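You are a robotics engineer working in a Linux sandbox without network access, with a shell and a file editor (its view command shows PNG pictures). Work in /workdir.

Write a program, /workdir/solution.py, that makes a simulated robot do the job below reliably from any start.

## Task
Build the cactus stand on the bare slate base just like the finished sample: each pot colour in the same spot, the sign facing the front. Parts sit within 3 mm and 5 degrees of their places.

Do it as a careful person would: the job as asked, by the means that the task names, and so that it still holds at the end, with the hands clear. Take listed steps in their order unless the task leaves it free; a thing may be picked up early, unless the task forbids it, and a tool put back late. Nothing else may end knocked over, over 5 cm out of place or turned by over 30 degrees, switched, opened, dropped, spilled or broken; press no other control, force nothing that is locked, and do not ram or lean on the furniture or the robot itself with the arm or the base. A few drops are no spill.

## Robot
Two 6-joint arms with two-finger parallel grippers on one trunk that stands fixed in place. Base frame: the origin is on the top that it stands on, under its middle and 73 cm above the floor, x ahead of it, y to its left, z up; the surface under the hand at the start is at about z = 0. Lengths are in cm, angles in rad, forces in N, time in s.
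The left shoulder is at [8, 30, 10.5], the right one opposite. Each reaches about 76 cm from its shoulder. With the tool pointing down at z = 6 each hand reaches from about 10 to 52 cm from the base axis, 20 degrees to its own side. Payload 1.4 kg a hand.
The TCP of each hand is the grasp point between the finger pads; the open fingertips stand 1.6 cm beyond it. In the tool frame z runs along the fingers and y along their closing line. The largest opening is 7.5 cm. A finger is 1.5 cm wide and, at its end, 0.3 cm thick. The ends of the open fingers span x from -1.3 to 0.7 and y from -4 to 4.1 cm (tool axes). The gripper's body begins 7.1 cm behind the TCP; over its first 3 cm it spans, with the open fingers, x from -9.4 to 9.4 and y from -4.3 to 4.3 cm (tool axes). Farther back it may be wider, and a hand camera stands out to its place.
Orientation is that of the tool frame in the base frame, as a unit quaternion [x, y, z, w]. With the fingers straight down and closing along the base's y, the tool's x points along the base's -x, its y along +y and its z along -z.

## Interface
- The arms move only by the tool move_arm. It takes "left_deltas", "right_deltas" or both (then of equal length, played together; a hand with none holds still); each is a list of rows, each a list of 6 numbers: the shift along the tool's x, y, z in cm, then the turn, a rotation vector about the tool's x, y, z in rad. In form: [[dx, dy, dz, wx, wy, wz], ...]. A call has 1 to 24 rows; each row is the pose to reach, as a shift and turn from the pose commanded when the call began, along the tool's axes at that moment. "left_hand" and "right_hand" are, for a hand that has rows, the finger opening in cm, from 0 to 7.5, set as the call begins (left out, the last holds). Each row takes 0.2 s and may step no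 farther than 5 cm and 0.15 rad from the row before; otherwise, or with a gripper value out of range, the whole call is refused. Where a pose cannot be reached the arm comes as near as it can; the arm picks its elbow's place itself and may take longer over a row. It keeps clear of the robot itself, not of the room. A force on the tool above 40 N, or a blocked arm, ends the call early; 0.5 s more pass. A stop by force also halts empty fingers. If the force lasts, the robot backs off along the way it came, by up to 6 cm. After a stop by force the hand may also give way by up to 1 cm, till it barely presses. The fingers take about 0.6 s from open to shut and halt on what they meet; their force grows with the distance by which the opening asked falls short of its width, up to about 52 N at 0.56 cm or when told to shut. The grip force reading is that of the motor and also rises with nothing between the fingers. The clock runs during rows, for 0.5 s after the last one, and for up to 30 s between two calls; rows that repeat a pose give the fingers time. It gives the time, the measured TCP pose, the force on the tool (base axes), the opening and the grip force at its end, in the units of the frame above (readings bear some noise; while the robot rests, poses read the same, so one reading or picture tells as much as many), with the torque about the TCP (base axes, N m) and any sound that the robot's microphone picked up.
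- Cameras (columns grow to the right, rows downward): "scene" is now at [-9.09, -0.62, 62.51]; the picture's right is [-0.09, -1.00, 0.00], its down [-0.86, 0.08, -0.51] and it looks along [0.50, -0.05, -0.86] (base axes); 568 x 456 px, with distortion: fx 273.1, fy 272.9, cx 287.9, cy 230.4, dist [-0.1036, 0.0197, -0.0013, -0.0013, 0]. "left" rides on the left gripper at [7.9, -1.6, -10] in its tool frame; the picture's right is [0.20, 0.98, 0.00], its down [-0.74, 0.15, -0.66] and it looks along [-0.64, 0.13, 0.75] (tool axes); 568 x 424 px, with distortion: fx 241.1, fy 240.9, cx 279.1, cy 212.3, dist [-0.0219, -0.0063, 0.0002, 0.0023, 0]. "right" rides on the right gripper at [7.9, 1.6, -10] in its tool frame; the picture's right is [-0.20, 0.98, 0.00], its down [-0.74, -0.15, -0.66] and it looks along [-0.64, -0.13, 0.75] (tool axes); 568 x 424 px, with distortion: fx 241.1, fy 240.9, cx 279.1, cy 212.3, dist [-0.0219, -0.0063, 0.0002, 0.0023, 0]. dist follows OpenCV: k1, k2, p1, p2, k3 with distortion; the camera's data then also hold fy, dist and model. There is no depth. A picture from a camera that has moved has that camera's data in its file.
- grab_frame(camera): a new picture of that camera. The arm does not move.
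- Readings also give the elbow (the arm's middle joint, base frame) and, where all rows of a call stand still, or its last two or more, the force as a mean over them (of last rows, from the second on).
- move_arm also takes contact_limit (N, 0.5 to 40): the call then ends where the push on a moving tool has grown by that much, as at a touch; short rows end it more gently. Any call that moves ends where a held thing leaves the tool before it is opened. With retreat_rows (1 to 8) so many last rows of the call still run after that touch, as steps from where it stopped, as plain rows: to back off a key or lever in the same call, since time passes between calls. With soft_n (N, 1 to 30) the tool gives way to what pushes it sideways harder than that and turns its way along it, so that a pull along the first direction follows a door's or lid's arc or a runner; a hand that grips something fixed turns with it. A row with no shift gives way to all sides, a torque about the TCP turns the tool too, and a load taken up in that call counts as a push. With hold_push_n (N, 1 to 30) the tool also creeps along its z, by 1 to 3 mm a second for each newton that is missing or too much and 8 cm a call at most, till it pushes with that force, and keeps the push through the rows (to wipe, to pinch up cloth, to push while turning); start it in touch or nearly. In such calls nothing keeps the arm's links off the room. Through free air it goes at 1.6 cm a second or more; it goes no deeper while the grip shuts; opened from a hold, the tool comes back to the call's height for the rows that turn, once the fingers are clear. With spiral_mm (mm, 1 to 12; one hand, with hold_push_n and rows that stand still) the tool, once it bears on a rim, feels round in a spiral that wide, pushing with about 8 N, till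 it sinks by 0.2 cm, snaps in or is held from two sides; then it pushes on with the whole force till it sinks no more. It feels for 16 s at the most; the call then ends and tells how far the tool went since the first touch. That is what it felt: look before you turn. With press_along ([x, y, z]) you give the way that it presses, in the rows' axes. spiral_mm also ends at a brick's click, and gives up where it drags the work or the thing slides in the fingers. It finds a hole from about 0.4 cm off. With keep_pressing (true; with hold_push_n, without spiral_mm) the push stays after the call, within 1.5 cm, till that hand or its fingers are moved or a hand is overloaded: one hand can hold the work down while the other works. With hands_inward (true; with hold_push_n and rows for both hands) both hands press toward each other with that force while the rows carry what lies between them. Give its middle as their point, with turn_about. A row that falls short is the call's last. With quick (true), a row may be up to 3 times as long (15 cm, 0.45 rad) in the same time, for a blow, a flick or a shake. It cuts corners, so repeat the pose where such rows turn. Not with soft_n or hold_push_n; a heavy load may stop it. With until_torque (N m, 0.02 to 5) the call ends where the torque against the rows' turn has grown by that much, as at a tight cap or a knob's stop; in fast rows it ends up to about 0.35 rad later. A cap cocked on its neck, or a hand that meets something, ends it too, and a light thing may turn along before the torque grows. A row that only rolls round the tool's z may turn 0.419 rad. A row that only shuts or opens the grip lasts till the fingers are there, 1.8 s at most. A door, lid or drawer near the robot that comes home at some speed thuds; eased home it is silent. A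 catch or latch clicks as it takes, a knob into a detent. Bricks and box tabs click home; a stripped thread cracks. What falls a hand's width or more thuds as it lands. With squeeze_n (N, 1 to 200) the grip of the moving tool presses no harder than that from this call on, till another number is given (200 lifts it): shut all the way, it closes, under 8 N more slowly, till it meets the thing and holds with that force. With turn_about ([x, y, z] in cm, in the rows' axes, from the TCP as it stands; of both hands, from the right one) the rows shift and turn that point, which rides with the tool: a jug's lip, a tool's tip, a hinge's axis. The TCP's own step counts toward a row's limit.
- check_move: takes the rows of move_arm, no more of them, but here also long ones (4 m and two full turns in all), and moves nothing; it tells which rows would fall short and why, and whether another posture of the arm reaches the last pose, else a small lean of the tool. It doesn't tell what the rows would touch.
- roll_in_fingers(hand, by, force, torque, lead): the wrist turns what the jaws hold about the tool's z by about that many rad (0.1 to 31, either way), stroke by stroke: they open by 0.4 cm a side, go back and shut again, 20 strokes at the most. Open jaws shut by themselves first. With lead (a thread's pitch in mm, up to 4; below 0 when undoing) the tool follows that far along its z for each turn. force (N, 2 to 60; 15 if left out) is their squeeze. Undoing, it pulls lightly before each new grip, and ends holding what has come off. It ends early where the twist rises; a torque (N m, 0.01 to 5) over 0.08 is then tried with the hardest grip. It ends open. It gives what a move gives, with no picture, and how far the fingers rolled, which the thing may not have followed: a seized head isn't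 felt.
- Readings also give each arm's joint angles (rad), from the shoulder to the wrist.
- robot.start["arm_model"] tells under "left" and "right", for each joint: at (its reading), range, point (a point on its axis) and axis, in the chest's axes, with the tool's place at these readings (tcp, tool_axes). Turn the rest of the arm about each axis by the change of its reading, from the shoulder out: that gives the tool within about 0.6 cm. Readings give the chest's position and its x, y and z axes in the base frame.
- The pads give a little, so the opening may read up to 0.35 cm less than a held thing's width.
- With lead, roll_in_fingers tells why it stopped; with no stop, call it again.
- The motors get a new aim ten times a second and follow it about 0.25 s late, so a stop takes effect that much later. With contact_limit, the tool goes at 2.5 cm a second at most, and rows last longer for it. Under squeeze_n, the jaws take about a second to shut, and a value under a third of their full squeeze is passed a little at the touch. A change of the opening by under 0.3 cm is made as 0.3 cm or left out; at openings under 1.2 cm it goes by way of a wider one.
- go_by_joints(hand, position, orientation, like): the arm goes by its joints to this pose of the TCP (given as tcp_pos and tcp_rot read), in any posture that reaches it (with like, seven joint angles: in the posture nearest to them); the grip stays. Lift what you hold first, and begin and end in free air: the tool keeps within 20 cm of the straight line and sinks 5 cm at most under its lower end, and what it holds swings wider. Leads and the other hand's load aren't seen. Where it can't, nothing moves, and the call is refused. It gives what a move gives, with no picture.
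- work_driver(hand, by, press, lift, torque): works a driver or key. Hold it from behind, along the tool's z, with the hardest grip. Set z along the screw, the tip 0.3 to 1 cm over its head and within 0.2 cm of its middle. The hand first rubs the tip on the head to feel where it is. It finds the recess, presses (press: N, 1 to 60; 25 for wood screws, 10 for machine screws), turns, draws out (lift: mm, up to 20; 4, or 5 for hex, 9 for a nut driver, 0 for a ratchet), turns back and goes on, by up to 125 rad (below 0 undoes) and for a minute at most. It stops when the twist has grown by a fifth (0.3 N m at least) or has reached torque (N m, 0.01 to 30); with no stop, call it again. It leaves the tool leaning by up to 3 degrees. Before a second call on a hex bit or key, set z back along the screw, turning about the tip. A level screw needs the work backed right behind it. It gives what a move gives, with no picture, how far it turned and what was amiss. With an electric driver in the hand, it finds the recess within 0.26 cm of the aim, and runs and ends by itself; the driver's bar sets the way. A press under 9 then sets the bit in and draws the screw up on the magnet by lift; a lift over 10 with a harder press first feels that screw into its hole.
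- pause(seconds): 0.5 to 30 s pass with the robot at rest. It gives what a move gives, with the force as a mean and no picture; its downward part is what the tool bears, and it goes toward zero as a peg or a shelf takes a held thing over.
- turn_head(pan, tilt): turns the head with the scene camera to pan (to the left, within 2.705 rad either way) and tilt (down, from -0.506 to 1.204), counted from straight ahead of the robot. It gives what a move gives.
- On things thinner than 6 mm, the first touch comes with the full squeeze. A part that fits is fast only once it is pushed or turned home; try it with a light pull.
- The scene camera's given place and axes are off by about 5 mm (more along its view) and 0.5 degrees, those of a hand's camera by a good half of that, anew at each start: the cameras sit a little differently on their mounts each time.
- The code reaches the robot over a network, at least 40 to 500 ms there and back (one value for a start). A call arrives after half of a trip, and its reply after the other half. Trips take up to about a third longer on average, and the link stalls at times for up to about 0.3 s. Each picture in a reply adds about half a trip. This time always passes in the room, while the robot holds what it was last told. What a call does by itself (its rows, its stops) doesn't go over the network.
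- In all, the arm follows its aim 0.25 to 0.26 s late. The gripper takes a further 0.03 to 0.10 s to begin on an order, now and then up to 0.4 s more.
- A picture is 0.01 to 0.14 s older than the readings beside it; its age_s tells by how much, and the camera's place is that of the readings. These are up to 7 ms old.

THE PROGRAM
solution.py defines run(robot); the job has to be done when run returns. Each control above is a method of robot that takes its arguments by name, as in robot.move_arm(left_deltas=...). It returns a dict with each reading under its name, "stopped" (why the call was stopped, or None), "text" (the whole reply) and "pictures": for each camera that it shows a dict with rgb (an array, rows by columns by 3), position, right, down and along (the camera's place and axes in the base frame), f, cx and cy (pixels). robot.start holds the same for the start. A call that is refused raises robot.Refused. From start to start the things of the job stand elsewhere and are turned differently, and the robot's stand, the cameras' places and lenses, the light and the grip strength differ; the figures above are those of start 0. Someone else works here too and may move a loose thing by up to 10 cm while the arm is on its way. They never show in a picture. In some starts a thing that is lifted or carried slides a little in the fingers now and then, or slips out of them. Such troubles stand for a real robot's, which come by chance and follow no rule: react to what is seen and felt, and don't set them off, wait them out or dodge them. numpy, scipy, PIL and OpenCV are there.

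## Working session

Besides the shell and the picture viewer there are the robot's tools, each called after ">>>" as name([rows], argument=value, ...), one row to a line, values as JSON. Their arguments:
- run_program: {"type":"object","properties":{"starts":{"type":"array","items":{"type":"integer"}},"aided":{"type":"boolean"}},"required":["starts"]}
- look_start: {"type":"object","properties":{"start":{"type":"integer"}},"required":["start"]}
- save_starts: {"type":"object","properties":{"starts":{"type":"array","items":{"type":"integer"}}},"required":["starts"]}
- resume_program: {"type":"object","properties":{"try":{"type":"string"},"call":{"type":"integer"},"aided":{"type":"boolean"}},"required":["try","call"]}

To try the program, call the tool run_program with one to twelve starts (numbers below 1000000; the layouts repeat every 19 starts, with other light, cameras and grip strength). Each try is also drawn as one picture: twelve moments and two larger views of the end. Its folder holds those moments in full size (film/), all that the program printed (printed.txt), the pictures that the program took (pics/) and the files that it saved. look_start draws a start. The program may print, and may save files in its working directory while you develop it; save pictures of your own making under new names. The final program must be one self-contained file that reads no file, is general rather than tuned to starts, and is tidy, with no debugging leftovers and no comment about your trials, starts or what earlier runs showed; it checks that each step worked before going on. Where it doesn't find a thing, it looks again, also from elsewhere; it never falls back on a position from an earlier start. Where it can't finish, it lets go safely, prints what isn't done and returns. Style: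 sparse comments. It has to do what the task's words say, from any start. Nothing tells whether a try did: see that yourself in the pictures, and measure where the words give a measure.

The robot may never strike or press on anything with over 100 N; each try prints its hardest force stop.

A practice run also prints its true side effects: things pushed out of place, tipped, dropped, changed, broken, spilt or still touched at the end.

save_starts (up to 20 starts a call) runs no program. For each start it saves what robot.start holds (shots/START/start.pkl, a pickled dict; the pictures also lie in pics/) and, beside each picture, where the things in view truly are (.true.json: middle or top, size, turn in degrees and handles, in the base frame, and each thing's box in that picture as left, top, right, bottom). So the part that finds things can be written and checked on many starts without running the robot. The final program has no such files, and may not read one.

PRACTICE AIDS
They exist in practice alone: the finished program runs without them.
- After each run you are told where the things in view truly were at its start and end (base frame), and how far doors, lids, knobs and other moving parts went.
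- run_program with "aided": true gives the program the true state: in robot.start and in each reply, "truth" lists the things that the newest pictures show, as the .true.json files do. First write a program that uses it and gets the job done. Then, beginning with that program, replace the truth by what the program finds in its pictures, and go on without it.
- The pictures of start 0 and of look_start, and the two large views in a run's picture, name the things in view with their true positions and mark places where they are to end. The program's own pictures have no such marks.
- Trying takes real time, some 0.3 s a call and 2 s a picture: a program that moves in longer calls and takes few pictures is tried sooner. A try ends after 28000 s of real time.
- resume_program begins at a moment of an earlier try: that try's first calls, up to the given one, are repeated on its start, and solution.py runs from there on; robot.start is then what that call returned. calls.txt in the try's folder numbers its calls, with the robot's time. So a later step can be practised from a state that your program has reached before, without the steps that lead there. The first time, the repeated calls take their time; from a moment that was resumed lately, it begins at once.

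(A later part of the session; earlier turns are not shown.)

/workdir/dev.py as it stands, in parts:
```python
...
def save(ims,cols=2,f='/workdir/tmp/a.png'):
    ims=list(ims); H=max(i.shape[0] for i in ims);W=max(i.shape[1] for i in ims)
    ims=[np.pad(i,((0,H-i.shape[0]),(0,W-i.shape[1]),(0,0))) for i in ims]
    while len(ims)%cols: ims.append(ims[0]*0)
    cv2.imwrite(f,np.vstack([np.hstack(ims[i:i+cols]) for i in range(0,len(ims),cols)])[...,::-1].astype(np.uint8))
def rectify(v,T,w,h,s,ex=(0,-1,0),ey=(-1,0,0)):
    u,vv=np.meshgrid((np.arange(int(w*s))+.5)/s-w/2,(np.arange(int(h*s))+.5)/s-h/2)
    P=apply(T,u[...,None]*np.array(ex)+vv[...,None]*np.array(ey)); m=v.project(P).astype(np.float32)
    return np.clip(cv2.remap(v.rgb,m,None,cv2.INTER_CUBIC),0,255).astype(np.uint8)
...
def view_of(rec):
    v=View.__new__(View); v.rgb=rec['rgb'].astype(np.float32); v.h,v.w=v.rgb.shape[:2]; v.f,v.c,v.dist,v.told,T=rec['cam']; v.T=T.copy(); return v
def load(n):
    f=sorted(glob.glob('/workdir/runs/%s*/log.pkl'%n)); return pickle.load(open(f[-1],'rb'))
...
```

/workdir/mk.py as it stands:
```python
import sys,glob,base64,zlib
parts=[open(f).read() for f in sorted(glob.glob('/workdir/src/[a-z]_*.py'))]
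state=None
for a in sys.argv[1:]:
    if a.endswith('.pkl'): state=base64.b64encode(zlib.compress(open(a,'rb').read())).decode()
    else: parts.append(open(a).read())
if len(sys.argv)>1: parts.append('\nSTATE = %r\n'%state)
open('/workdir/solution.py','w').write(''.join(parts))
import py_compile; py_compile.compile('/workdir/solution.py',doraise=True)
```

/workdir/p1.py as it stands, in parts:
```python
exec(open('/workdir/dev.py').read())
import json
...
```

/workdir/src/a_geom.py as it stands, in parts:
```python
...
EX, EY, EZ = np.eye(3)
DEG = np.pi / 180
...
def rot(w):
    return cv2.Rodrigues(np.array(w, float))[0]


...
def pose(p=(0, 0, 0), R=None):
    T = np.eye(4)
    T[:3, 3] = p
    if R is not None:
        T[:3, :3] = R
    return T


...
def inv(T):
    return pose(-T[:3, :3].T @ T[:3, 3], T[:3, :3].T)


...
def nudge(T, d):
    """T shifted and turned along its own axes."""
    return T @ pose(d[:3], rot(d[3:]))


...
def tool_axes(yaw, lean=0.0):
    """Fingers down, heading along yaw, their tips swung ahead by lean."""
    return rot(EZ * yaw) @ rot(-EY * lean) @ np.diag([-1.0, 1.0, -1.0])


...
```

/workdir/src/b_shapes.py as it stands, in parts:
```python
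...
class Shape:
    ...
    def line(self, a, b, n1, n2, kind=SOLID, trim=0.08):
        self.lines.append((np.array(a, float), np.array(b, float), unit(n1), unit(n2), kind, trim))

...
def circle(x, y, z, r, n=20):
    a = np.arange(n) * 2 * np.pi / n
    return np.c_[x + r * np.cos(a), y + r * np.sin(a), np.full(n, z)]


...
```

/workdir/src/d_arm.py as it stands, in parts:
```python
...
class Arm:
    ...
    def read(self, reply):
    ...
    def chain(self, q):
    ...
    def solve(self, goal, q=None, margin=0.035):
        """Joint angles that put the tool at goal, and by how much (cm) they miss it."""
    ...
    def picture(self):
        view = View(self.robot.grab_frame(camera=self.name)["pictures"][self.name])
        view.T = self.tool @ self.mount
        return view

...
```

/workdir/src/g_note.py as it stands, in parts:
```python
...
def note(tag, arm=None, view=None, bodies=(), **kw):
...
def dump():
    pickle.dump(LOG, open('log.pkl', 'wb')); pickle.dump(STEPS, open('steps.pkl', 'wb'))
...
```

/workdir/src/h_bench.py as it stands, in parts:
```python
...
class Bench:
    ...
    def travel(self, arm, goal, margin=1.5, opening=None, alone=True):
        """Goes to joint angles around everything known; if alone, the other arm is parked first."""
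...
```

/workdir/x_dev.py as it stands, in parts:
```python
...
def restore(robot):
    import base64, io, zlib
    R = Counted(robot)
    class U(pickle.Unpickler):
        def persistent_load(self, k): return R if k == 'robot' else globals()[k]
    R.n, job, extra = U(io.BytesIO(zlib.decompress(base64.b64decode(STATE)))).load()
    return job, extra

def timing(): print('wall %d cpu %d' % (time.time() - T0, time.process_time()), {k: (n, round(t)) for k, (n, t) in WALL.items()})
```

```bash
cd /workdir
cat > e7.py <<'E'


def run(robot):
    job, ex = restore(robot); L, R = job.left, job.right
    try:
        job.travel(L, L.solve(pose((28, 8, 9), tool_axes(-20 * DEG, 10 * DEG)))[0], 2, 2.0)
        job.travel(R, R.solve(pose((24, -18, 17), tool_axes(80 * DEG, 40 * DEG)))[0], 2, 7.5, alone=False)
        for yaw, op in ((-10, 2.0), (-100, 2.0), (-100, 7.5), (70, 2.0), (70, 7.5), (-55, 4.6)):
            q, off = L.solve(pose((28, 8, 9), rot(EZ * -45 * DEG) @ rot(-EY * 8 * DEG) @ tool_axes((yaw + 45) * DEG, 0)))
            job.travel(L, q, 2, op, alone=False)
            note('hand', R, R.picture(), [], other=L.tool, op=op, q=L.q, joints=L.chain(L.q)[2])
    except Trouble as e:
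        print('TROUBLE', e)
    finally:
        dump(); timing()
E
python mk.py x_dev.py e7.py runs/019_start0/snap_039_panel_1.pkl
```

```text
(no output)
```

>>> resume_program(try="019_start0", call=39)

```text
start 0: the program ran to its end; ended at 111 s after 17 calls; force stops 0; side effects: none; picture: runs/023_start0/film.png
truly, at the start (base frame, cm): bare slate base middle [25.5, -10.6, 0.8], turned -88.0 degrees; stepped side panel middle [44.8, 9.5, 7.2], turned -90.0 degrees; stepped side panel middle [44.8, 4.5, 7.2], turned -90.0 degrees; plant shelf board middle [8.3, -7.2, 0.4], turned 98.0 degrees; plant shelf board middle [26.4, 5.5, 0.4], turned -59.0 degrees; plant shelf board middle [34.9, 7.5, 0.4], turned -84.0 degrees; red-potted cactus middle [19.4, -23.7, 1.5], turned -116.0 degrees; pink-potted cactus middle [15.0, -17.7, 2.3], turned -87.0 degrees; yellow-potted cactus middle [28.0, -26.0, 1.7], turned -133.0 degrees; blue-potted cactus middle [30.2, -30.9, 1.5], turned -61.0 degrees; black-potted cactus middle [37.3, -18.5, 2.3], turned -165.0 degrees; white-potted cactus middle [35.6, -27.3, 2.0], turned -75.0 degrees; little shop sign middle [41.5, -7.5, 1.7], turned -90.0 degrees; white eaves frame middle [42.3, 25.5, 0.4], turned -90.0 degrees; gold finial middle [41.6, 35.5, 1.3], turned 90.0 degrees; glazed roof middle [27.3, 26.0, 3.2], turned -90.0 degrees
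truly, at the end (base frame, cm): bare slate base middle [25.5, -10.6, 0.8], turned -88.0 degrees; stepped side panel middle [44.8, 9.5, 7.2], turned -90.0 degrees; stepped side panel middle [44.8, 4.5, 7.2], turned -90.0 degrees; plant shelf board middle [8.3, -7.2, 0.4], turned 98.0 degrees; plant shelf board middle [26.4, 5.5, 0.4], turned -59.0 degrees; plant shelf board middle [34.9, 7.5, 0.4], turned -84.0 degrees; red-potted cactus middle [19.4, -23.7, 1.5], turned -116.0 degrees; pink-potted cactus middle [15.0, -17.7, 2.3], turned -87.0 degrees; yellow-potted cactus middle [28.0, -26.0, 1.7], turned -133.0 degrees; black-potted cactus middle [37.3, -18.5, 2.3], turned -165.0 degrees; little shop sign middle [41.5, -7.5, 1.7], turned -90.0 degrees; glazed roof middle [27.3, 26.0, 3.2], turned -90.0 degrees; white eaves frame middle [42.3, 25.5, 0.4], turned -90.0 degrees; green cactus kit middle [24.3, -43.0, 0.9], turned -88.0 degrees; orange crate kit middle [32.3, -43.0, 0.9], turned -88.0 degrees; gold finial middle [41.6, 35.5, 1.3], turned 90.0 degrees
truly, parts that move: brown mailer left inner wall turns from 90 (shut) to 0 (open) degrees: 0 at the start, 0 to 0 on the way, 0 at the end
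wall 111 cpu 2 {'move_arm': (11, 32), 'grab_frame': (6, 8)}
```

```bash
cd /workdir && cat > t3.py <<'E'
exec(open('/workdir/dev.py').read())
L=load('023'); ims=[]
for r in L[:6]:
    v=view_of(r); T=r['kw']['other']; eye=(inv(T)@v.T)[:3,3]; print(eye)
    s=19; side=abs(eye[1])>abs(eye[0])
    im=rectify(v,nudge(T,[0,0,-10,0,0,0]),28,28,s,ex=(1,0,0) if side else (0,1,0),ey=(0,0,1)); im=(255*(im/255)**.6).astype(np.uint8)
    for k in range(-12,14,2):
        p=int((k+14)*s); cv2.line(im,(p,0),(p,8),(255,0,0),1); cv2.putText(im,str(k),(p-8,22),0,.4,(255,255,0),1); cv2.line(im,(0,p),(8,p),(255,0,0),1); cv2.putText(im,str(k-10),(10,p+4),0,.4,(255,255,0),1)
        for m in range(-12,14,2): cv2.circle(im,(p,int((m+14)*s)),1,(0,255,255),-1)
    cv2.putText(im,('x' if side else 'y')+str(eye.round()),(60,50),0,.6,(255,0,0),2); ims.append(im)
save(ims,3)
E
python t3.py
```

```text
[ -0.219 -39.685  -7.803]
[-39.686  -0.169  -7.929]
[-39.655   0.03   -7.759]
[38.998 -7.254 -7.738]
[39.057 -6.883 -7.728]
[-27.913 -28.276  -7.815]
```

View /workdir/tmp/a.png

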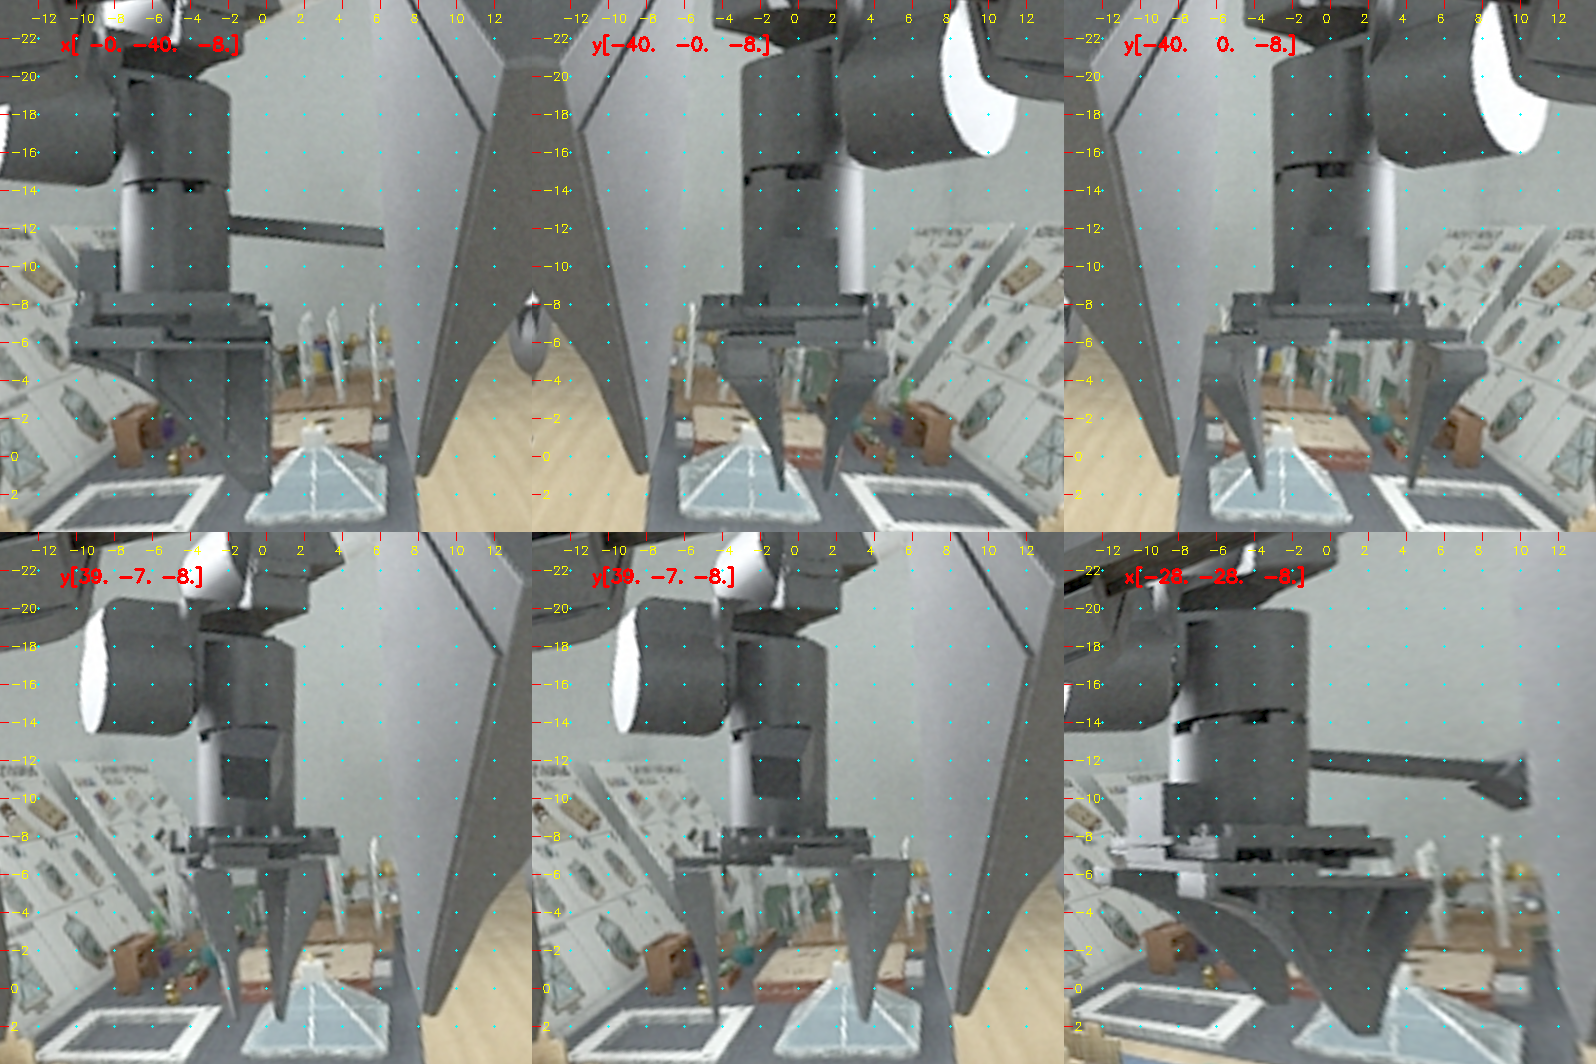

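```bash
cd /workdir && ls && wc -l src/* && cat src/a_geom.py src/b_shapes.py src/c_vision.py
```

```text
__pycache__
c1.py
c2.py
c3.py
c4.py
c5.py
crop.py
dev.py
e1.py
e2.py
e3.py
e4.py
e5.py
e6.py
e7.py
g1.py
g2.py
g3.py
kin.py
log.txt
mk.py
mont.py
ov.py
p1.py
p2.py
pics
runs
sh.py
shots
solution.py
src
start0
t1.py
t2.py
t3.py
tmp
x_dev.py
x_truth.py
xlib.py
   94 src/a_geom.py
  208 src/b_shapes.py
  293 src/c_vision.py
  241 src/d_arm.py
  107 src/e_room.py
   57 src/f_calib.py
   21 src/g_note.py
   99 src/h_bench.py
  109 src/j_place.py
  231 src/k_job.py
 1460 total
import copy
import functools
import itertools

import cv2
import numpy as np
from scipy import ndimage
from scipy.optimize import linear_sum_assignment
from scipy.spatial import ConvexHull
from scipy.spatial.transform import Rotation

EX, EY, EZ = np.eye(3)
DEG = np.pi / 180


# ---------------------------------------------------------------- geometry

def unit(v):
    v = np.asarray(v, float)
    return v / (np.linalg.norm(v, axis=-1, keepdims=True) + 1e-12)


def rot(w):
    return cv2.Rodrigues(np.array(w, float))[0]


def rotvec(R):
    v = np.array([R[2, 1] - R[1, 2], R[0, 2] - R[2, 0], R[1, 0] - R[0, 1]]) / 2
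    sin, cos = np.sqrt(v @ v), (np.trace(R) - 1) / 2
    if cos < -0.9:
        return Rotation.from_matrix(R).as_rotvec()
    return v * np.arctan2(sin, cos) / max(sin, 1e-12)


def frame(x, y, z):
    return Rotation.from_matrix(np.array([x, y, z], float).T).as_matrix()


def pose(p=(0, 0, 0), R=None):
    T = np.eye(4)
    T[:3, 3] = p
    if R is not None:
        T[:3, :3] = R
    return T


def flat_pose(x, y, yaw, z=0.0):
    return pose((x, y, z), rot(EZ * yaw))


def inv(T):
    return pose(-T[:3, :3].T @ T[:3, 3], T[:3, :3].T)


def apply(T, P):
    return np.asarray(P, float) @ T[:3, :3].T + T[:3, 3]


def nudge(T, d):
    """T shifted and turned along its own axes."""
    return T @ pose(d[:3], rot(d[3:]))


def gap(A, B):
    """The nudge that takes A to B."""
    D = inv(A) @ B
    return np.r_[D[:3, 3], rotvec(D[:3, :3])]


def shifted(T, d):
    return pose(T[:3, 3] + d, T[:3, :3])


def yaw_of(T):
    return np.arctan2(T[1, 0], T[0, 0])


def tilt_of(T):
    return np.arccos(np.clip(T[2, 2], -1, 1))


def wrap(a):
    return (a + np.pi) % (2 * np.pi) - np.pi


def tool_axes(yaw, lean=0.0):
    """Fingers down, heading along yaw, their tips swung ahead by lean."""
    return rot(EZ * yaw) @ rot(-EY * lean) @ np.diag([-1.0, 1.0, -1.0])


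def spread(shift, turn):
    """Information matrix of a pose that is known to so many cm and degrees."""
    s = np.r_[np.ones(3) * shift, np.ones(3) * turn * DEG]
    return np.diag(1 / s ** 2)


# ---------------------------------------------------------------- the kit and the gripper

SOLID, CREASE, DARK, WARM, PLAIN, RIM, LIMB = range(7)


class Shape:
    """Edges to look for, and convex solids that hide what lies behind them."""

    def __init__(self, colour, step=0.2, halo=0.0):
        self.colour, self.step, self.halo = np.array(colour, float), step, halo
        self.lines, self.solids = [], []

    def line(self, a, b, n1, n2, kind=SOLID, trim=0.08):
        self.lines.append((np.array(a, float), np.array(b, float), unit(n1), unit(n2), kind, trim))

    def box(self, x, y, z):
        self.solids.append(np.array(list(itertools.product(x, y, z)), float))

    def loop(self, corners, normal, kind, inward=False, trim=0.08):
        """The border of a face whose corners run anticlockwise about its normal."""
        for a, b in zip(corners, np.roll(corners, -1, 0)):
            self.line(a, b, normal, np.cross(b - a, normal) * (-1 if inward else 1), kind, trim)

    def prism(self, corners, depth):
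        """The edges of a face swept along depth; its corners run anticlockwise about depth."""
        corners, depth = np.array(corners, float), np.array(depth, float)
        self.loop(corners + depth, unit(depth), SOLID)
        self.loop(corners[::-1], -unit(depth), SOLID)
        for a, b, c in zip(np.roll(corners, 1, 0), corners, np.roll(corners, -1, 0)):
            if np.cross(b - a, c - b) @ depth > 0:
                self.line(b, b + depth, np.cross(b - a, depth), np.cross(c - b, depth))

    def finish(self):
        rows = []
        for k, (a, b, n1, n2, kind, trim) in enumerate(self.lines):
            length = np.linalg.norm(b - a)
            count = max(1, int(round((length - 2 * trim) / self.step)))
            for t in (trim + (np.arange(count) + 0.5) / count * (length - 2 * trim)) / length:
                rows.append(np.r_[a + t * (b - a), (b - a) / length, n1, n2, kind, k, t])
        self.rows = np.array(rows).reshape(-1, 15)
        faces = [np.unique(ConvexHull(s).equations.round(5), axis=0) for s in self.solids]
        most = max([len(f) for f in faces], default=0)
        self.planes = np.array([np.vstack([f] + [f[:1]] * (most - len(f))) for f in faces])
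        self.corners = np.vstack(self.solids) if self.solids else np.zeros((1, 3))
        self.centre = (self.corners.min(0) + self.corners.max(0)) / 2
        self.radius = np.linalg.norm(self.corners - self.centre, axis=1).max()
        self.blocks = np.array([np.r_[s.min(0), s.max(0), 0] for s in self.solids])
        return self

    def skin(self, step):
        """Points along the edges of its solids."""
        out = []
        for s in self.solids:
            for face in ConvexHull(s).simplices:
                for a, b in itertools.combinations(s[face], 2):
                    out.append(np.linspace(a, b, 2 + int(np.linalg.norm(b - a) / step)))
        out = np.vstack(out)
        return out[np.unique(np.round(out / step * 1.5), axis=0, return_index=True)[1]]

    def points(self, eye):
        r = self.rows
        return r[:, :3], r[:, 3:6], r[:, 6:9], r[:, 9:12], r[:, 12].astype(int), r[:, 13:]


def rectangle(x, y, z):
    return np.array([(x[0], y[0], z), (x[1], y[0], z), (x[1], y[1], z), (x[0], y[1], z)], float)


def circle(x, y, z, r, n=20):
    a = np.arange(n) * 2 * np.pi / n
    return np.c_[x + r * np.cos(a), y + r * np.sin(a), np.full(n, z)]


@functools.lru_cache(64)
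def gripper_shape(side, opening):
    """The fingers at this opening and the body behind them, in the tool's frame."""
    S = Shape((1, 1, 1), halo=0.06)
    for s in (1, -1):
        def at(x, y, z):
            return np.array([x, s * (opening / 2 + y), z])

        def pad(x, z):
            return at(x, 0.047 * (1.6 - z) - 0.02, z)

        near = [pad(0.55, 1.6), pad(0.52, -5)]
        far = [pad(-0.54, 1.6), pad(-2.2, 0), pad(-4.74, -3)]
        back = [at(0.55, 0.27, 1.6), at(0.55, 0.75, -1.08), at(0.52, 2.41, -5)]
        face = (0, -s, -0.047)
        S.line(*near, face, EX, LIMB, 0.15)
        S.line(near[0], far[0], face, EZ, LIMB, 0.15)
        S.line(near[0], back[0], EX, EZ, LIMB, 0.05)
        for a, b in zip(far, far[1:]):
            S.line(a, b, face, np.cross(b - a, EY) * np.sign(np.cross(b - a, EY)[2]), LIMB, 0.15)
        for a, b in zip(back, back[1:]):
            S.line(a, b, EX, np.cross(b - a, EX) * np.sign(s * np.cross(b - a, EX)[1]), LIMB, 0.15)
        waist = [pad(0.55, -1.08), pad(-3.15, -1.08), back[1], at(-3.15, 0.75, -1.08)]
        S.solids.append(np.array([near[0], far[0], far[1], back[0], at(-0.54, 0.27, 1.6)] + waist))
        S.solids.append(np.array(waist + [far[2], back[2], at(-6.5, 2.41, -5), pad(-6.5, -5), pad(0.55, -6.3),
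                                          at(0.55, 2.5, -6.3), pad(-8, -6.8), at(-8, 2.5, -6.8)]))
    S.box((-9, 1.2), (-4.6, 4.6), (-12, -7.25))
    S.box((-9, 1.1), sorted(side * (np.array([3.6, -2.5]) - opening / 2)), (-7.6, -6.45))
    S.box((-9, -0.8), sorted(side * (np.array([0.0, 2.6]) + opening / 2)), (-7.8, -6.0))
    return S.finish()


def block_shape(x, y, z):
    S = Shape((1, 1, 1))
    S.box(x, y, z)
    return S.finish()


# A stand's frame: x to its back, y to its left, z up from the table.
WOOD, SLATE, GREEN = (178, 152, 104), (135, 142, 152), (92, 150, 122)
BASE_TOP, SLOT_X, SLOT_Y, TONGUE = 1.6, 0.6, 5.8, 0.82
STEP_X, STEP_Z, TAB = (-3.93, -0.73, 2.47), (2.0, 4.4, 6.8), 0.85
POST_X, POST_Z, FORK, NOTCH = 4.8, 12.68, 1.15, 1.0
BOARD_TOP, POCKET_Y, POCKET = 0.8, 2.4, 0.5
POT_TOP, POT_BAND, PLANT_TOP = 1.98, 1.33, 4.6


def base_shape():
    S = Shape(SLATE, 0.25)
    S.prism(rectangle((-6.3, 6.3), (-7.5, 7.5), 0), BASE_TOP * EZ)
    S.lines = [line for line in S.lines if max(line[0][2], line[1][2]) > 1]
    S.box((-6.3, 6.3), (-7.5, 7.5), (0, BASE_TOP))
    for y in (SLOT_Y, -SLOT_Y):
        S.loop(rectangle((SLOT_X - 3.51, SLOT_X + 3.51), (y - 0.21, y + 0.21), BASE_TOP), EZ, DARK, True)
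    S.loop(rectangle((-6.07, -5.27), (-3.5, 3.5), BASE_TOP), EZ, WARM, True)
    return S.finish()


def panel_shape():
    S = Shape(WOOD)
    border = []
    for x, z in zip(STEP_X, STEP_Z):
        front, top = round(x - 1.57, 2), z + TAB
        border += [(front, z), (x - 0.6, z), (x - 0.6, top - 0.1), (x - 0.5, top), (x + 0.5, top),
                   (x + 0.6, top - 0.1), (x + 0.6, z), (front + 3.2, z)]
        S.box((front, 5.5), (-0.2, 0.2), (0, z))
        S.box((x - 0.6, x + 0.6), (-0.2, 0.2), (z, top))
    floor = POST_Z - FORK
    border += [(4.1, POST_Z), (POST_X - 0.25, POST_Z), (POST_X - 0.25, floor), (POST_X + 0.25, floor),
               (POST_X + 0.25, POST_Z), (5.5, POST_Z), (5.5, 0), (3.5, 0), (3.5, -TONGUE),
               (-3.5, -TONGUE), (-3.5, 0), (-5.5, 0)]
    S.box((4.1, 5.5), (-0.2, 0.2), (0, floor))
    S.box((4.1, POST_X - 0.25), (-0.2, 0.2), (floor, POST_Z))
    S.box((POST_X + 0.25, 5.5), (-0.2, 0.2), (floor, POST_Z))
    S.box((-3.5, 3.5), (-0.2, 0.2), (-TONGUE, 0))
    S.prism([(x, -0.2, z) for x, z in border], 0.4 * EY)
    S.lines = [line for line in S.lines if max(line[0][2], line[1][2]) > -0.1]
    return S.finish()


def board_shape():
    S = Shape(GREEN)
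    S.prism(rectangle((-1.5, 1.5), (-6.8, 6.8), 0.3), (BOARD_TOP - 0.3) * EZ)
    S.box((-1.5, 1.5), (-6.8, 6.8), (0, BOARD_TOP))
    for s in (1, -1):
        S.loop(rectangle((-0.62, 0.62), (s * SLOT_Y - 0.22, s * SLOT_Y + 0.22), BOARD_TOP), EZ, DARK, True)
        S.loop(circle(0, s * POCKET_Y, BOARD_TOP, 0.82, 24), EZ, RIM, True, 0)
    return S.finish()


def sign_shape():
    S = Shape(WOOD)
    border = [(-6.8, 0)]
    for y in (-SLOT_Y, SLOT_Y):
        border += [(y - 0.22, 0), (y - 0.22, NOTCH), (y + 0.22, NOTCH), (y + 0.22, 0)]
    S.prism([(-0.2, y, z) for y, z in border + [(6.8, 0), (6.8, 2.8), (-6.8, 2.8)]], 0.4 * EX)
    S.loop(np.array([(-0.2, 5, 0.2), (-0.2, -5, 0.2), (-0.2, -5, 2.6), (-0.2, 5, 2.6)]), -EX, WARM)
    S.box((-0.2, 0.2), (-6.8, 6.8), (NOTCH, 2.8))
    S.box((-0.2, 0.2), (-5.58, 5.58), (0, NOTCH))
    S.box((-0.2, 0.2), (6.02, 6.8), (0, NOTCH))
    S.box((-0.2, 0.2), (-6.8, -6.02), (0, NOTCH))
    return S.finish()


class PotShape(Shape):
    """A round pot: its outline depends on where it is seen from."""
    WALLS = ((0, 0.68, POT_BAND, 0.88), (POT_BAND, 1.0, POT_TOP, 1.02))

    def __init__(self):
        super().__init__((1, 1, 1), 0.12)
        self.solids = [np.vstack([circle(0, 0, z0, r0 - 0.02, 12), circle(0, 0, z1, r1 - 0.02, 12)])
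                       for z0, r0, z1, r1 in self.WALLS]
        self.solids.append(np.vstack([circle(0, 0, POT_TOP, 0.55, 8), circle(0, 0, PLANT_TOP, 0.55, 8)]))
        self.finish()
        self.blocks = np.array([[0, 0, 0.9, 0, 0, PLANT_TOP - 0.8, 1.0]])

    def points(self, eye):
        facing, P, D, out = np.arctan2(eye[1], eye[0]), [], [], []
        for r, z, half in ((0.68, 0, 1.25), (1.0, POT_BAND, 1.4), (1.02, POT_TOP, 2.4), (0.885, POT_TOP, 2.1)):
            for a in facing + np.linspace(-half, half, int(2 * half * r / self.step)):
                n = np.array([np.cos(a), np.sin(a), 0])
                P.append(r * n + z * EZ), D.append(np.cross(EZ, n)), out.append(n)
        for z0, r0, z1, r1 in self.WALLS:
            k = (r1 - r0) / (z1 - z0)
            half = np.arccos(np.clip((r0 + k * (eye[2] - z0)) / np.hypot(*eye[:2]), -1, 1))
            for a, z in itertools.product((facing - half, facing + half), np.arange(z0 + 0.1, z1 - 0.05, self.step)):
                n = np.array([np.cos(a), np.sin(a), 0])
                P.append((r0 + k * (z - z0)) * n + z * EZ), D.append(unit(k * n + EZ)), out.append(n)
        P = np.array(P)
        return P, np.array(D), unit(eye - P), np.array(out), np.full(len(P), PLAIN), np.zeros((len(P), 2))


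BASE, PANEL, BOARD, SIGN, POT = base_shape(), panel_shape(), board_shape(), sign_shape(), PotShape()


# ---------------------------------------------------------------- fitting shapes to pictures

class View:
    def __init__(self, pic):
        self.rgb = np.ascontiguousarray(pic["rgb"][..., :3]).astype(np.float32)
        self.h, self.w = self.rgb.shape[:2]
        self.f = np.array([pic["f"], pic.get("fy", pic["f"])], float)
        self.c = np.array([pic["cx"], pic["cy"]], float)
        self.dist = np.array(pic.get("dist", np.zeros(5)), float)
        self.told = pose(pic["position"], frame(pic["right"], pic["down"], pic["along"]))
        self.T = self.told.copy()

    def pixels(self, Q):
        """Pixels of points in the camera's frame; far off the picture if they are behind it."""
        z = np.maximum(Q[..., 2], 1e-3)
        x, y = Q[..., 0] / z, Q[..., 1] / z
        k1, k2, p1, p2, k3 = self.dist
        r = np.minimum(x * x + y * y, 3.0)
        g = 1 + r * (k1 + r * (k2 + r * k3))
        u = x * g + 2 * p1 * x * y + p2 * (r + 2 * x * x)
        v = y * g + 2 * p2 * x * y + p1 * (r + 2 * y * y)
        uv = np.stack([u, v], -1) * self.f + self.c
        return np.where((Q[..., 2:] > 0.5) & (r[..., None] < 3.0), uv, -1e4)

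    def project(self, P):
        return self.pixels(apply(inv(self.T), P))

    def rays(self, uv):
        K = np.array([[self.f[0], 0, self.c[0]], [0, self.f[1], self.c[1]], [0, 0, 1]])
        n = cv2.undistortPoints(np.asarray(uv, float).reshape(-1, 1, 2), K, self.dist)[:, 0]
        return unit(np.c_[n, np.ones(len(n))]) @ self.T[:3, :3].T

    def on_level(self, uv, z):
        d = self.rays(uv)
        return self.T[:3, 3] + d * ((z - self.T[2, 3]) / d[:, 2])[:, None]

    def inside(self, uv, edge=3):
        return (uv[..., 0] > edge) & (uv[..., 0] < self.w - 1 - edge) & \
               (uv[..., 1] > edge) & (uv[..., 1] < self.h - 1 - edge)

    def sample(self, uv, image=None):
        image = self.rgb if image is None else image
        m = np.asarray(uv, np.float32).reshape(-1, 2)
        n = len(m)
        m = np.pad(m, ((0, -n % 512 or 512), (0, 0))).reshape(-1, 512, 2)
        out = cv2.remap(image, m, None, cv2.INTER_LINEAR, borderMode=cv2.BORDER_REPLICATE)
        return out.reshape((-1,) + image.shape[2:])[:n].reshape(np.shape(uv)[:-1] + image.shape[2:])


class Body:
    """A shape at a pose in the room, or in the camera's frame if it rides with the hand."""

    def __init__(self, shape, T, info=None, rides=False, name=""):
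        self.shape, self.T, self.info, self.rides, self.name = shape, T, info, rides, name
        self.seen = self.shown = 0

    def in_camera(self, view):
        return self.T if self.rides else inv(view.T) @ self.T

    def in_room(self, view):
        return view.T @ self.T if self.rides else self.T


def hidden(view, Q, bodies, own=None, margin=0.1):
    """Which of the points Q (camera's frame) lie behind one of the bodies."""
    out = np.zeros(len(Q), bool)
    for b in bodies:
        if not len(b.shape.planes) or not len(Q):
            continue
        M = inv(b.in_camera(view))
        grow = -0.02 if b is own else margin + b.shape.halo
        d = apply(M, Q) - M[:3, 3]
        length = np.linalg.norm(d, axis=1)
        to = b.shape.centre - M[:3, 3]
        near = np.linalg.norm(np.cross(d, to), axis=1) < (b.shape.radius + 2 * abs(grow)) * length
        idx = np.flatnonzero(near & ~out)
        if not len(idx):
            continue
        N, off = b.shape.planes[..., :3], b.shape.planes[..., 3]
        start = N @ M[:3, 3] + off - grow
        slope = np.einsum("spk,nk->nsp", N, d[idx])
        slope = np.where(np.abs(slope) < 1e-9, 1e-9, slope)
        t = -start / slope
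        enter = np.where(slope < 0, t, 0).max(2)
        leave = np.where(slope > 0, t, 9).min(2)
        stop = 1 - (0.03 if b is own else 2.5 * grow) / length[idx]
        out[idx] = ((enter < leave) & (enter < stop[:, None])).any(1)
    return out


def outline(view, body, bodies, margin=0.1):
    """The body's edge points that the view shows: places, tangents, outward ways and kinds."""
    C = body.in_camera(view)
    eye = inv(C)[:3, 3]
    P, D, N1, N2, kind, ids = body.shape.points(eye)
    look = unit(eye - P)
    f1, f2 = (N1 * look).sum(1), (N2 * look).sum(1)
    front, both = np.maximum(f1, f2) > 0.04, np.minimum(f1, f2) > 0.03
    keep = np.select([kind == SOLID, kind == LIMB], [front, front & (np.minimum(f1, f2) < -0.02)], f1 > 0.15)
    first = ((f1 >= f2) | ((kind != SOLID) & (kind != LIMB)))[:, None]
    face, out = np.where(first, N1, N2), np.where(first, N2, N1)
    out = unit(out - (out * face).sum(1)[:, None] * face)
    kind = np.where((kind == SOLID) & both, CREASE, np.where(kind == RIM, SOLID, kind))
    depth = np.linalg.norm(eye - P, axis=1)
    Q = apply(C, P)
    uv = view.pixels(Q)
    along = (view.pixels(Q + 0.01 * D @ C[:3, :3].T) - uv) / 0.01
    keep &= view.inside(uv) & (np.linalg.norm(along, axis=1) > 0.25 * view.f[0] / depth)
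    idx = np.flatnonzero(keep)
    idx = idx[~hidden(view, Q[idx], bodies, body, margin)]
    P, Q, uv, along = P[idx], Q[idx], uv[idx], along[idx]
    size = np.linalg.norm(along, axis=1) * body.shape.step
    t = unit(along)
    n = np.c_[t[:, 1], -t[:, 0]]
    away = view.pixels(Q + 0.01 * out[idx] @ C[:3, :3].T) - uv
    n *= np.where((away * n).sum(1) < 0, -1, 1)[:, None]
    return dict(P=P, uv=uv, t=t, n=n, kind=kind[idx], size=size, ids=ids[idx])


def own_colour(view, body, e):
    """The body's colour as this camera shows it, as a unit vector."""
    m = unit(body.shape.colour)
    k = e["kind"] <= DARK
    c = view.sample(e["uv"][k] - 2.5 * e["n"][k])
    c = unit(c[c.sum(1) > 90])
    for width in (0.13, 0.08, 0.06):
        near = c[np.linalg.norm(c - m, axis=1) < width]
        if len(near) >= 8:
            m = unit(np.median(near, 0))
    return m


def edge_strength(view, body, e, reach):
    """How much each place across each edge point looks like that edge."""
    s = np.arange(-reach - 3, reach + 3.01, 0.5)
    uv = e["uv"][:, None] + s[None, :, None] * e["n"][:, None]
    side = e["t"][:, None] * np.clip(e["size"] / 3, 0.5, 1.5)[:, None, None]
    I = (view.sample(uv) + view.sample(uv + side) + view.sample(uv - side)) / 3
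    G = ndimage.gaussian_filter1d(I, 1.6, axis=1, order=1) * 2
    I = ndimage.gaussian_filter1d(I, 1.6, axis=1)
    m = own_colour(view, body, e)
    off = I - (I @ m)[..., None] * m
    angle = np.linalg.norm(off, axis=2) / (np.linalg.norm(I, axis=2) + 15)
    inner, outer = np.roll(angle, 4, 1), np.roll(angle, -4, 1)
    mine = 1 / (1 + (inner / 0.09) ** 4)
    rise = (G * unit(np.roll(off, -5, 1) - np.roll(off, 5, 1))).sum(2)
    bright = G @ m
    shade = 0.5 * np.abs(bright) * mine / (1 + (outer / 0.12) ** 4)
    kind, middle = e["kind"][:, None], len(s) // 2
    e["blank"] = (e["kind"] <= CREASE) & (np.maximum(inner, outer)[:, middle] < 0.08)
    S = np.select(
        [kind == SOLID, kind == CREASE, kind == DARK, kind == WARM],
        [np.maximum(2.5 * rise * mine * np.clip((outer - inner) / 0.04, 0, 1), 0.6 * shade),
         shade,
         -bright * mine,
         1.5 * (G @ np.array([0.7, 0.0, -0.7]))],
        np.linalg.norm(G, axis=2))
    S = np.where(view.inside(uv, 1), np.maximum(S, 0), 0)
    return s[6:-6], S[:, 6:-6]


def edge_offsets(s, S, width):
    peak = (S[:, 1:-1] >= S[:, :-2]) & (S[:, 1:-1] > S[:, 2:])
    score = np.where(peak, np.minimum(S[:, 1:-1], 25 + 0.2 * S[:, 1:-1]), 0) * np.exp(-0.5 * (s[1:-1] / width) ** 2)
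    k = score.argmax(1) + 1
    i = np.arange(len(S))
    a, b, c = S[i, k - 1], S[i, k], S[i, k + 1]
    frac = 0.5 * (a - c) / np.minimum(a - 2 * b + c, -1e-6)
    return s[k] + 0.5 * np.clip(frac, -0.5, 0.5), np.where(score.max(1) > 0, b, 0)


def edge_slopes(view, body, e):
    """Pixels that each edge point moves outward per nudge of the body and of the camera."""
    C = body.in_camera(view)
    Q = apply(C, e["P"])
    g = np.stack([((view.pixels(Q + 0.001 * a) - e["uv"]) * e["n"]).sum(1) for a in np.eye(3)], 1) / 0.001
    gb = g @ C[:3, :3]
    return np.c_[gb, np.cross(e["P"], gb)], -np.c_[g, np.cross(Q, g)]


def fit(view, bodies, others=(), cam_info=None, reaches=(8, 5, 3, 2, 2), origin=None):
    """Moves the camera (if cam_info is given) and the bodies that have an info onto the picture's edges."""
    everything = list(bodies) + list(others)
    free = [b for b in bodies if b.info is not None]
    n = 6 * len(free) + 6
    means = [view.T.copy()] + [b.T.copy() for b in free]
    if origin is not None:
        means[int(cam_info is None)] = origin
    prior = np.zeros((n, n))
    for k, info in enumerate([np.eye(6) * 1e12 if cam_info is None else cam_info] + [b.info for b in free]):
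        prior[6 * k:6 * k + 6, 6 * k:6 * k + 6] = info
    H = prior
    for reach in reaches:
        rows, offs, weights, owners = [], [], [], []
        for b in bodies:
            e = outline(view, b, everything, 0.06 + 0.02 * reach)
            b.shown, b.seen, b.edges = len(e["P"]), 0, e
            if not b.shown:
                continue
            d, strength = edge_offsets(*edge_strength(view, b, e, reach), 0.6 * reach + 0.3)
            Jb, Jc = edge_slopes(view, b, e)
            J = np.zeros((len(d), n))
            if not b.rides:
                J[:, :6] = Jc
            if b in free:
                k = 6 + 6 * free.index(b)
                J[:, k:k + 6] = Jb
            w = np.where(strength > 2.5, strength ** 2 / (strength ** 2 + 64), 0) * np.minimum(e["size"] / 3, 1.5)
            e["d"], e["w"] = d, w * np.where(e["kind"] == CREASE, 0.5, 1)
            rows.append(J), offs.append(d), weights.append(e["w"]), owners.append(b)
        if not rows:
            break
        J, d, w = np.vstack(rows), np.concatenate(offs), np.concatenate(weights)
        back = np.concatenate([gap(T, M) for T, M in zip([view.T] + [b.T for b in free], means)])
        x = np.zeros(n)
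        for scale in np.array([1, 0.7, 0.5, 0.35, 0.3, 0.25, 0.25]) * reach:
            W = w / (1 + ((d - J @ x) / scale) ** 2) ** 2 / (0.3 * reach) ** 2
            H = prior + J.T @ (J * W[:, None])
            x = np.linalg.solve(H, J.T @ (W * d) + prior @ back)
        view.T = nudge(view.T, x[:6])
        for k, b in enumerate(free):
            b.T = nudge(b.T, x[6 * k + 6:6 * k + 12])
        for b, Jb in zip(owners, rows):
            e = b.edges
            e["d"] = e["d"] - Jb @ x
            e["good"] = (np.abs(e["d"]) < 0.9) & (e["w"] > 0)
            b.seen = int(e["good"].sum())
            b.shown = len(Jb) - int(0.6 * (e["blank"] & ~e["good"]).sum())
    cov = np.linalg.inv(H)
    view.cov = cov[:6, :6]
    for k, b in enumerate(free):
        b.cov = cov[6 * k + 6:6 * k + 12, 6 * k + 6:6 * k + 12]


def seek(view, bodies, others, info, move_camera, reach=24, rounds=2):
    """Coarse search for the camera's pose, or the first body's, within what info allows."""
    rng = np.random.default_rng(0)
    everything = list(bodies) + list(others)
    start = (view.T if move_camera else bodies[0].T).copy()
    for _ in range(rounds):
        Js, Ss = [], []
        for b in bodies:
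            e = outline(view, b, everything, 0.25)
            if len(e["P"]):
                s, S = edge_strength(view, b, e, reach)
                Js.append(edge_slopes(view, b, e)[1 if move_camera else 0])
                Ss.append(S / (S + 10) * np.minimum(e["size"] / 3, 1.5)[:, None])
        if not Js:
            return
        J, S = np.vstack(Js), np.vstack(Ss)
        pick = rng.permutation(len(J))[:300]
        J, S = J[pick], S[pick]
        back = gap(view.T if move_camera else bodies[0].T, start)
        mean, cov = np.zeros(6), np.linalg.inv(info)
        for blur in np.geomspace(reach / 5, 0.8, 7):
            B = np.pad(ndimage.gaussian_filter1d(S, 2 * blur, axis=1) * (1 + blur / 1.5), ((0, 0), (1, 1)))
            X = rng.multivariate_normal(mean, cov, 1200, method="cholesky")
            k = np.clip(np.round((X @ J.T + reach) * 2).astype(int) + 1, 0, B.shape[1] - 1)
            score = B[np.arange(len(J)), k].sum(1) - 0.5 * np.einsum("ni,ij,nj->n", X - back, info, X - back)
            best = X[np.argsort(-score)[:30]]
            mean = best[:10].mean(0)
            cov = 1.5 * np.cov(best.T) + 0.05 * cov
        if move_camera:
            view.T = nudge(view.T, mean)
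        else:
            bodies[0].T = nudge(bodies[0].T, mean)
        reach = max(8, reach // 2)


def match(bodies):
    return sum(b.seen for b in bodies) / max(sum(b.shown for b in bodies), 1)


def search(view, bodies, others, info, move_camera, enough=0.8, tries=6, reach=24):
    """Fits the camera or the first body, from more and more starting points; gives the best match."""
    rng = np.random.default_rng(1)
    holder = view if move_camera else bodies[0]
    start, best = holder.T.copy(), (-1, None)
    if not move_camera:
        holder.info = info
    for k in range(tries + 1):
        holder.T = nudge(start, rng.multivariate_normal(np.zeros(6), np.linalg.inv(info)) * (k > 1))
        if k:
            seek(view, bodies, others, info, move_camera, reach, 2 + (reach > 30))
        fit(view, bodies, others, info if move_camera else None, origin=start)
        best = max(best, (match(bodies) * min(1, sum(b.shown for b in bodies) / 30), holder.T), key=lambda b: b[0])
        if best[0] >= enough:
            return best[0]
    holder.T = best[1]
    fit(view, bodies, others, info if move_camera else None, (2, 2), start)
    return best[0]
```

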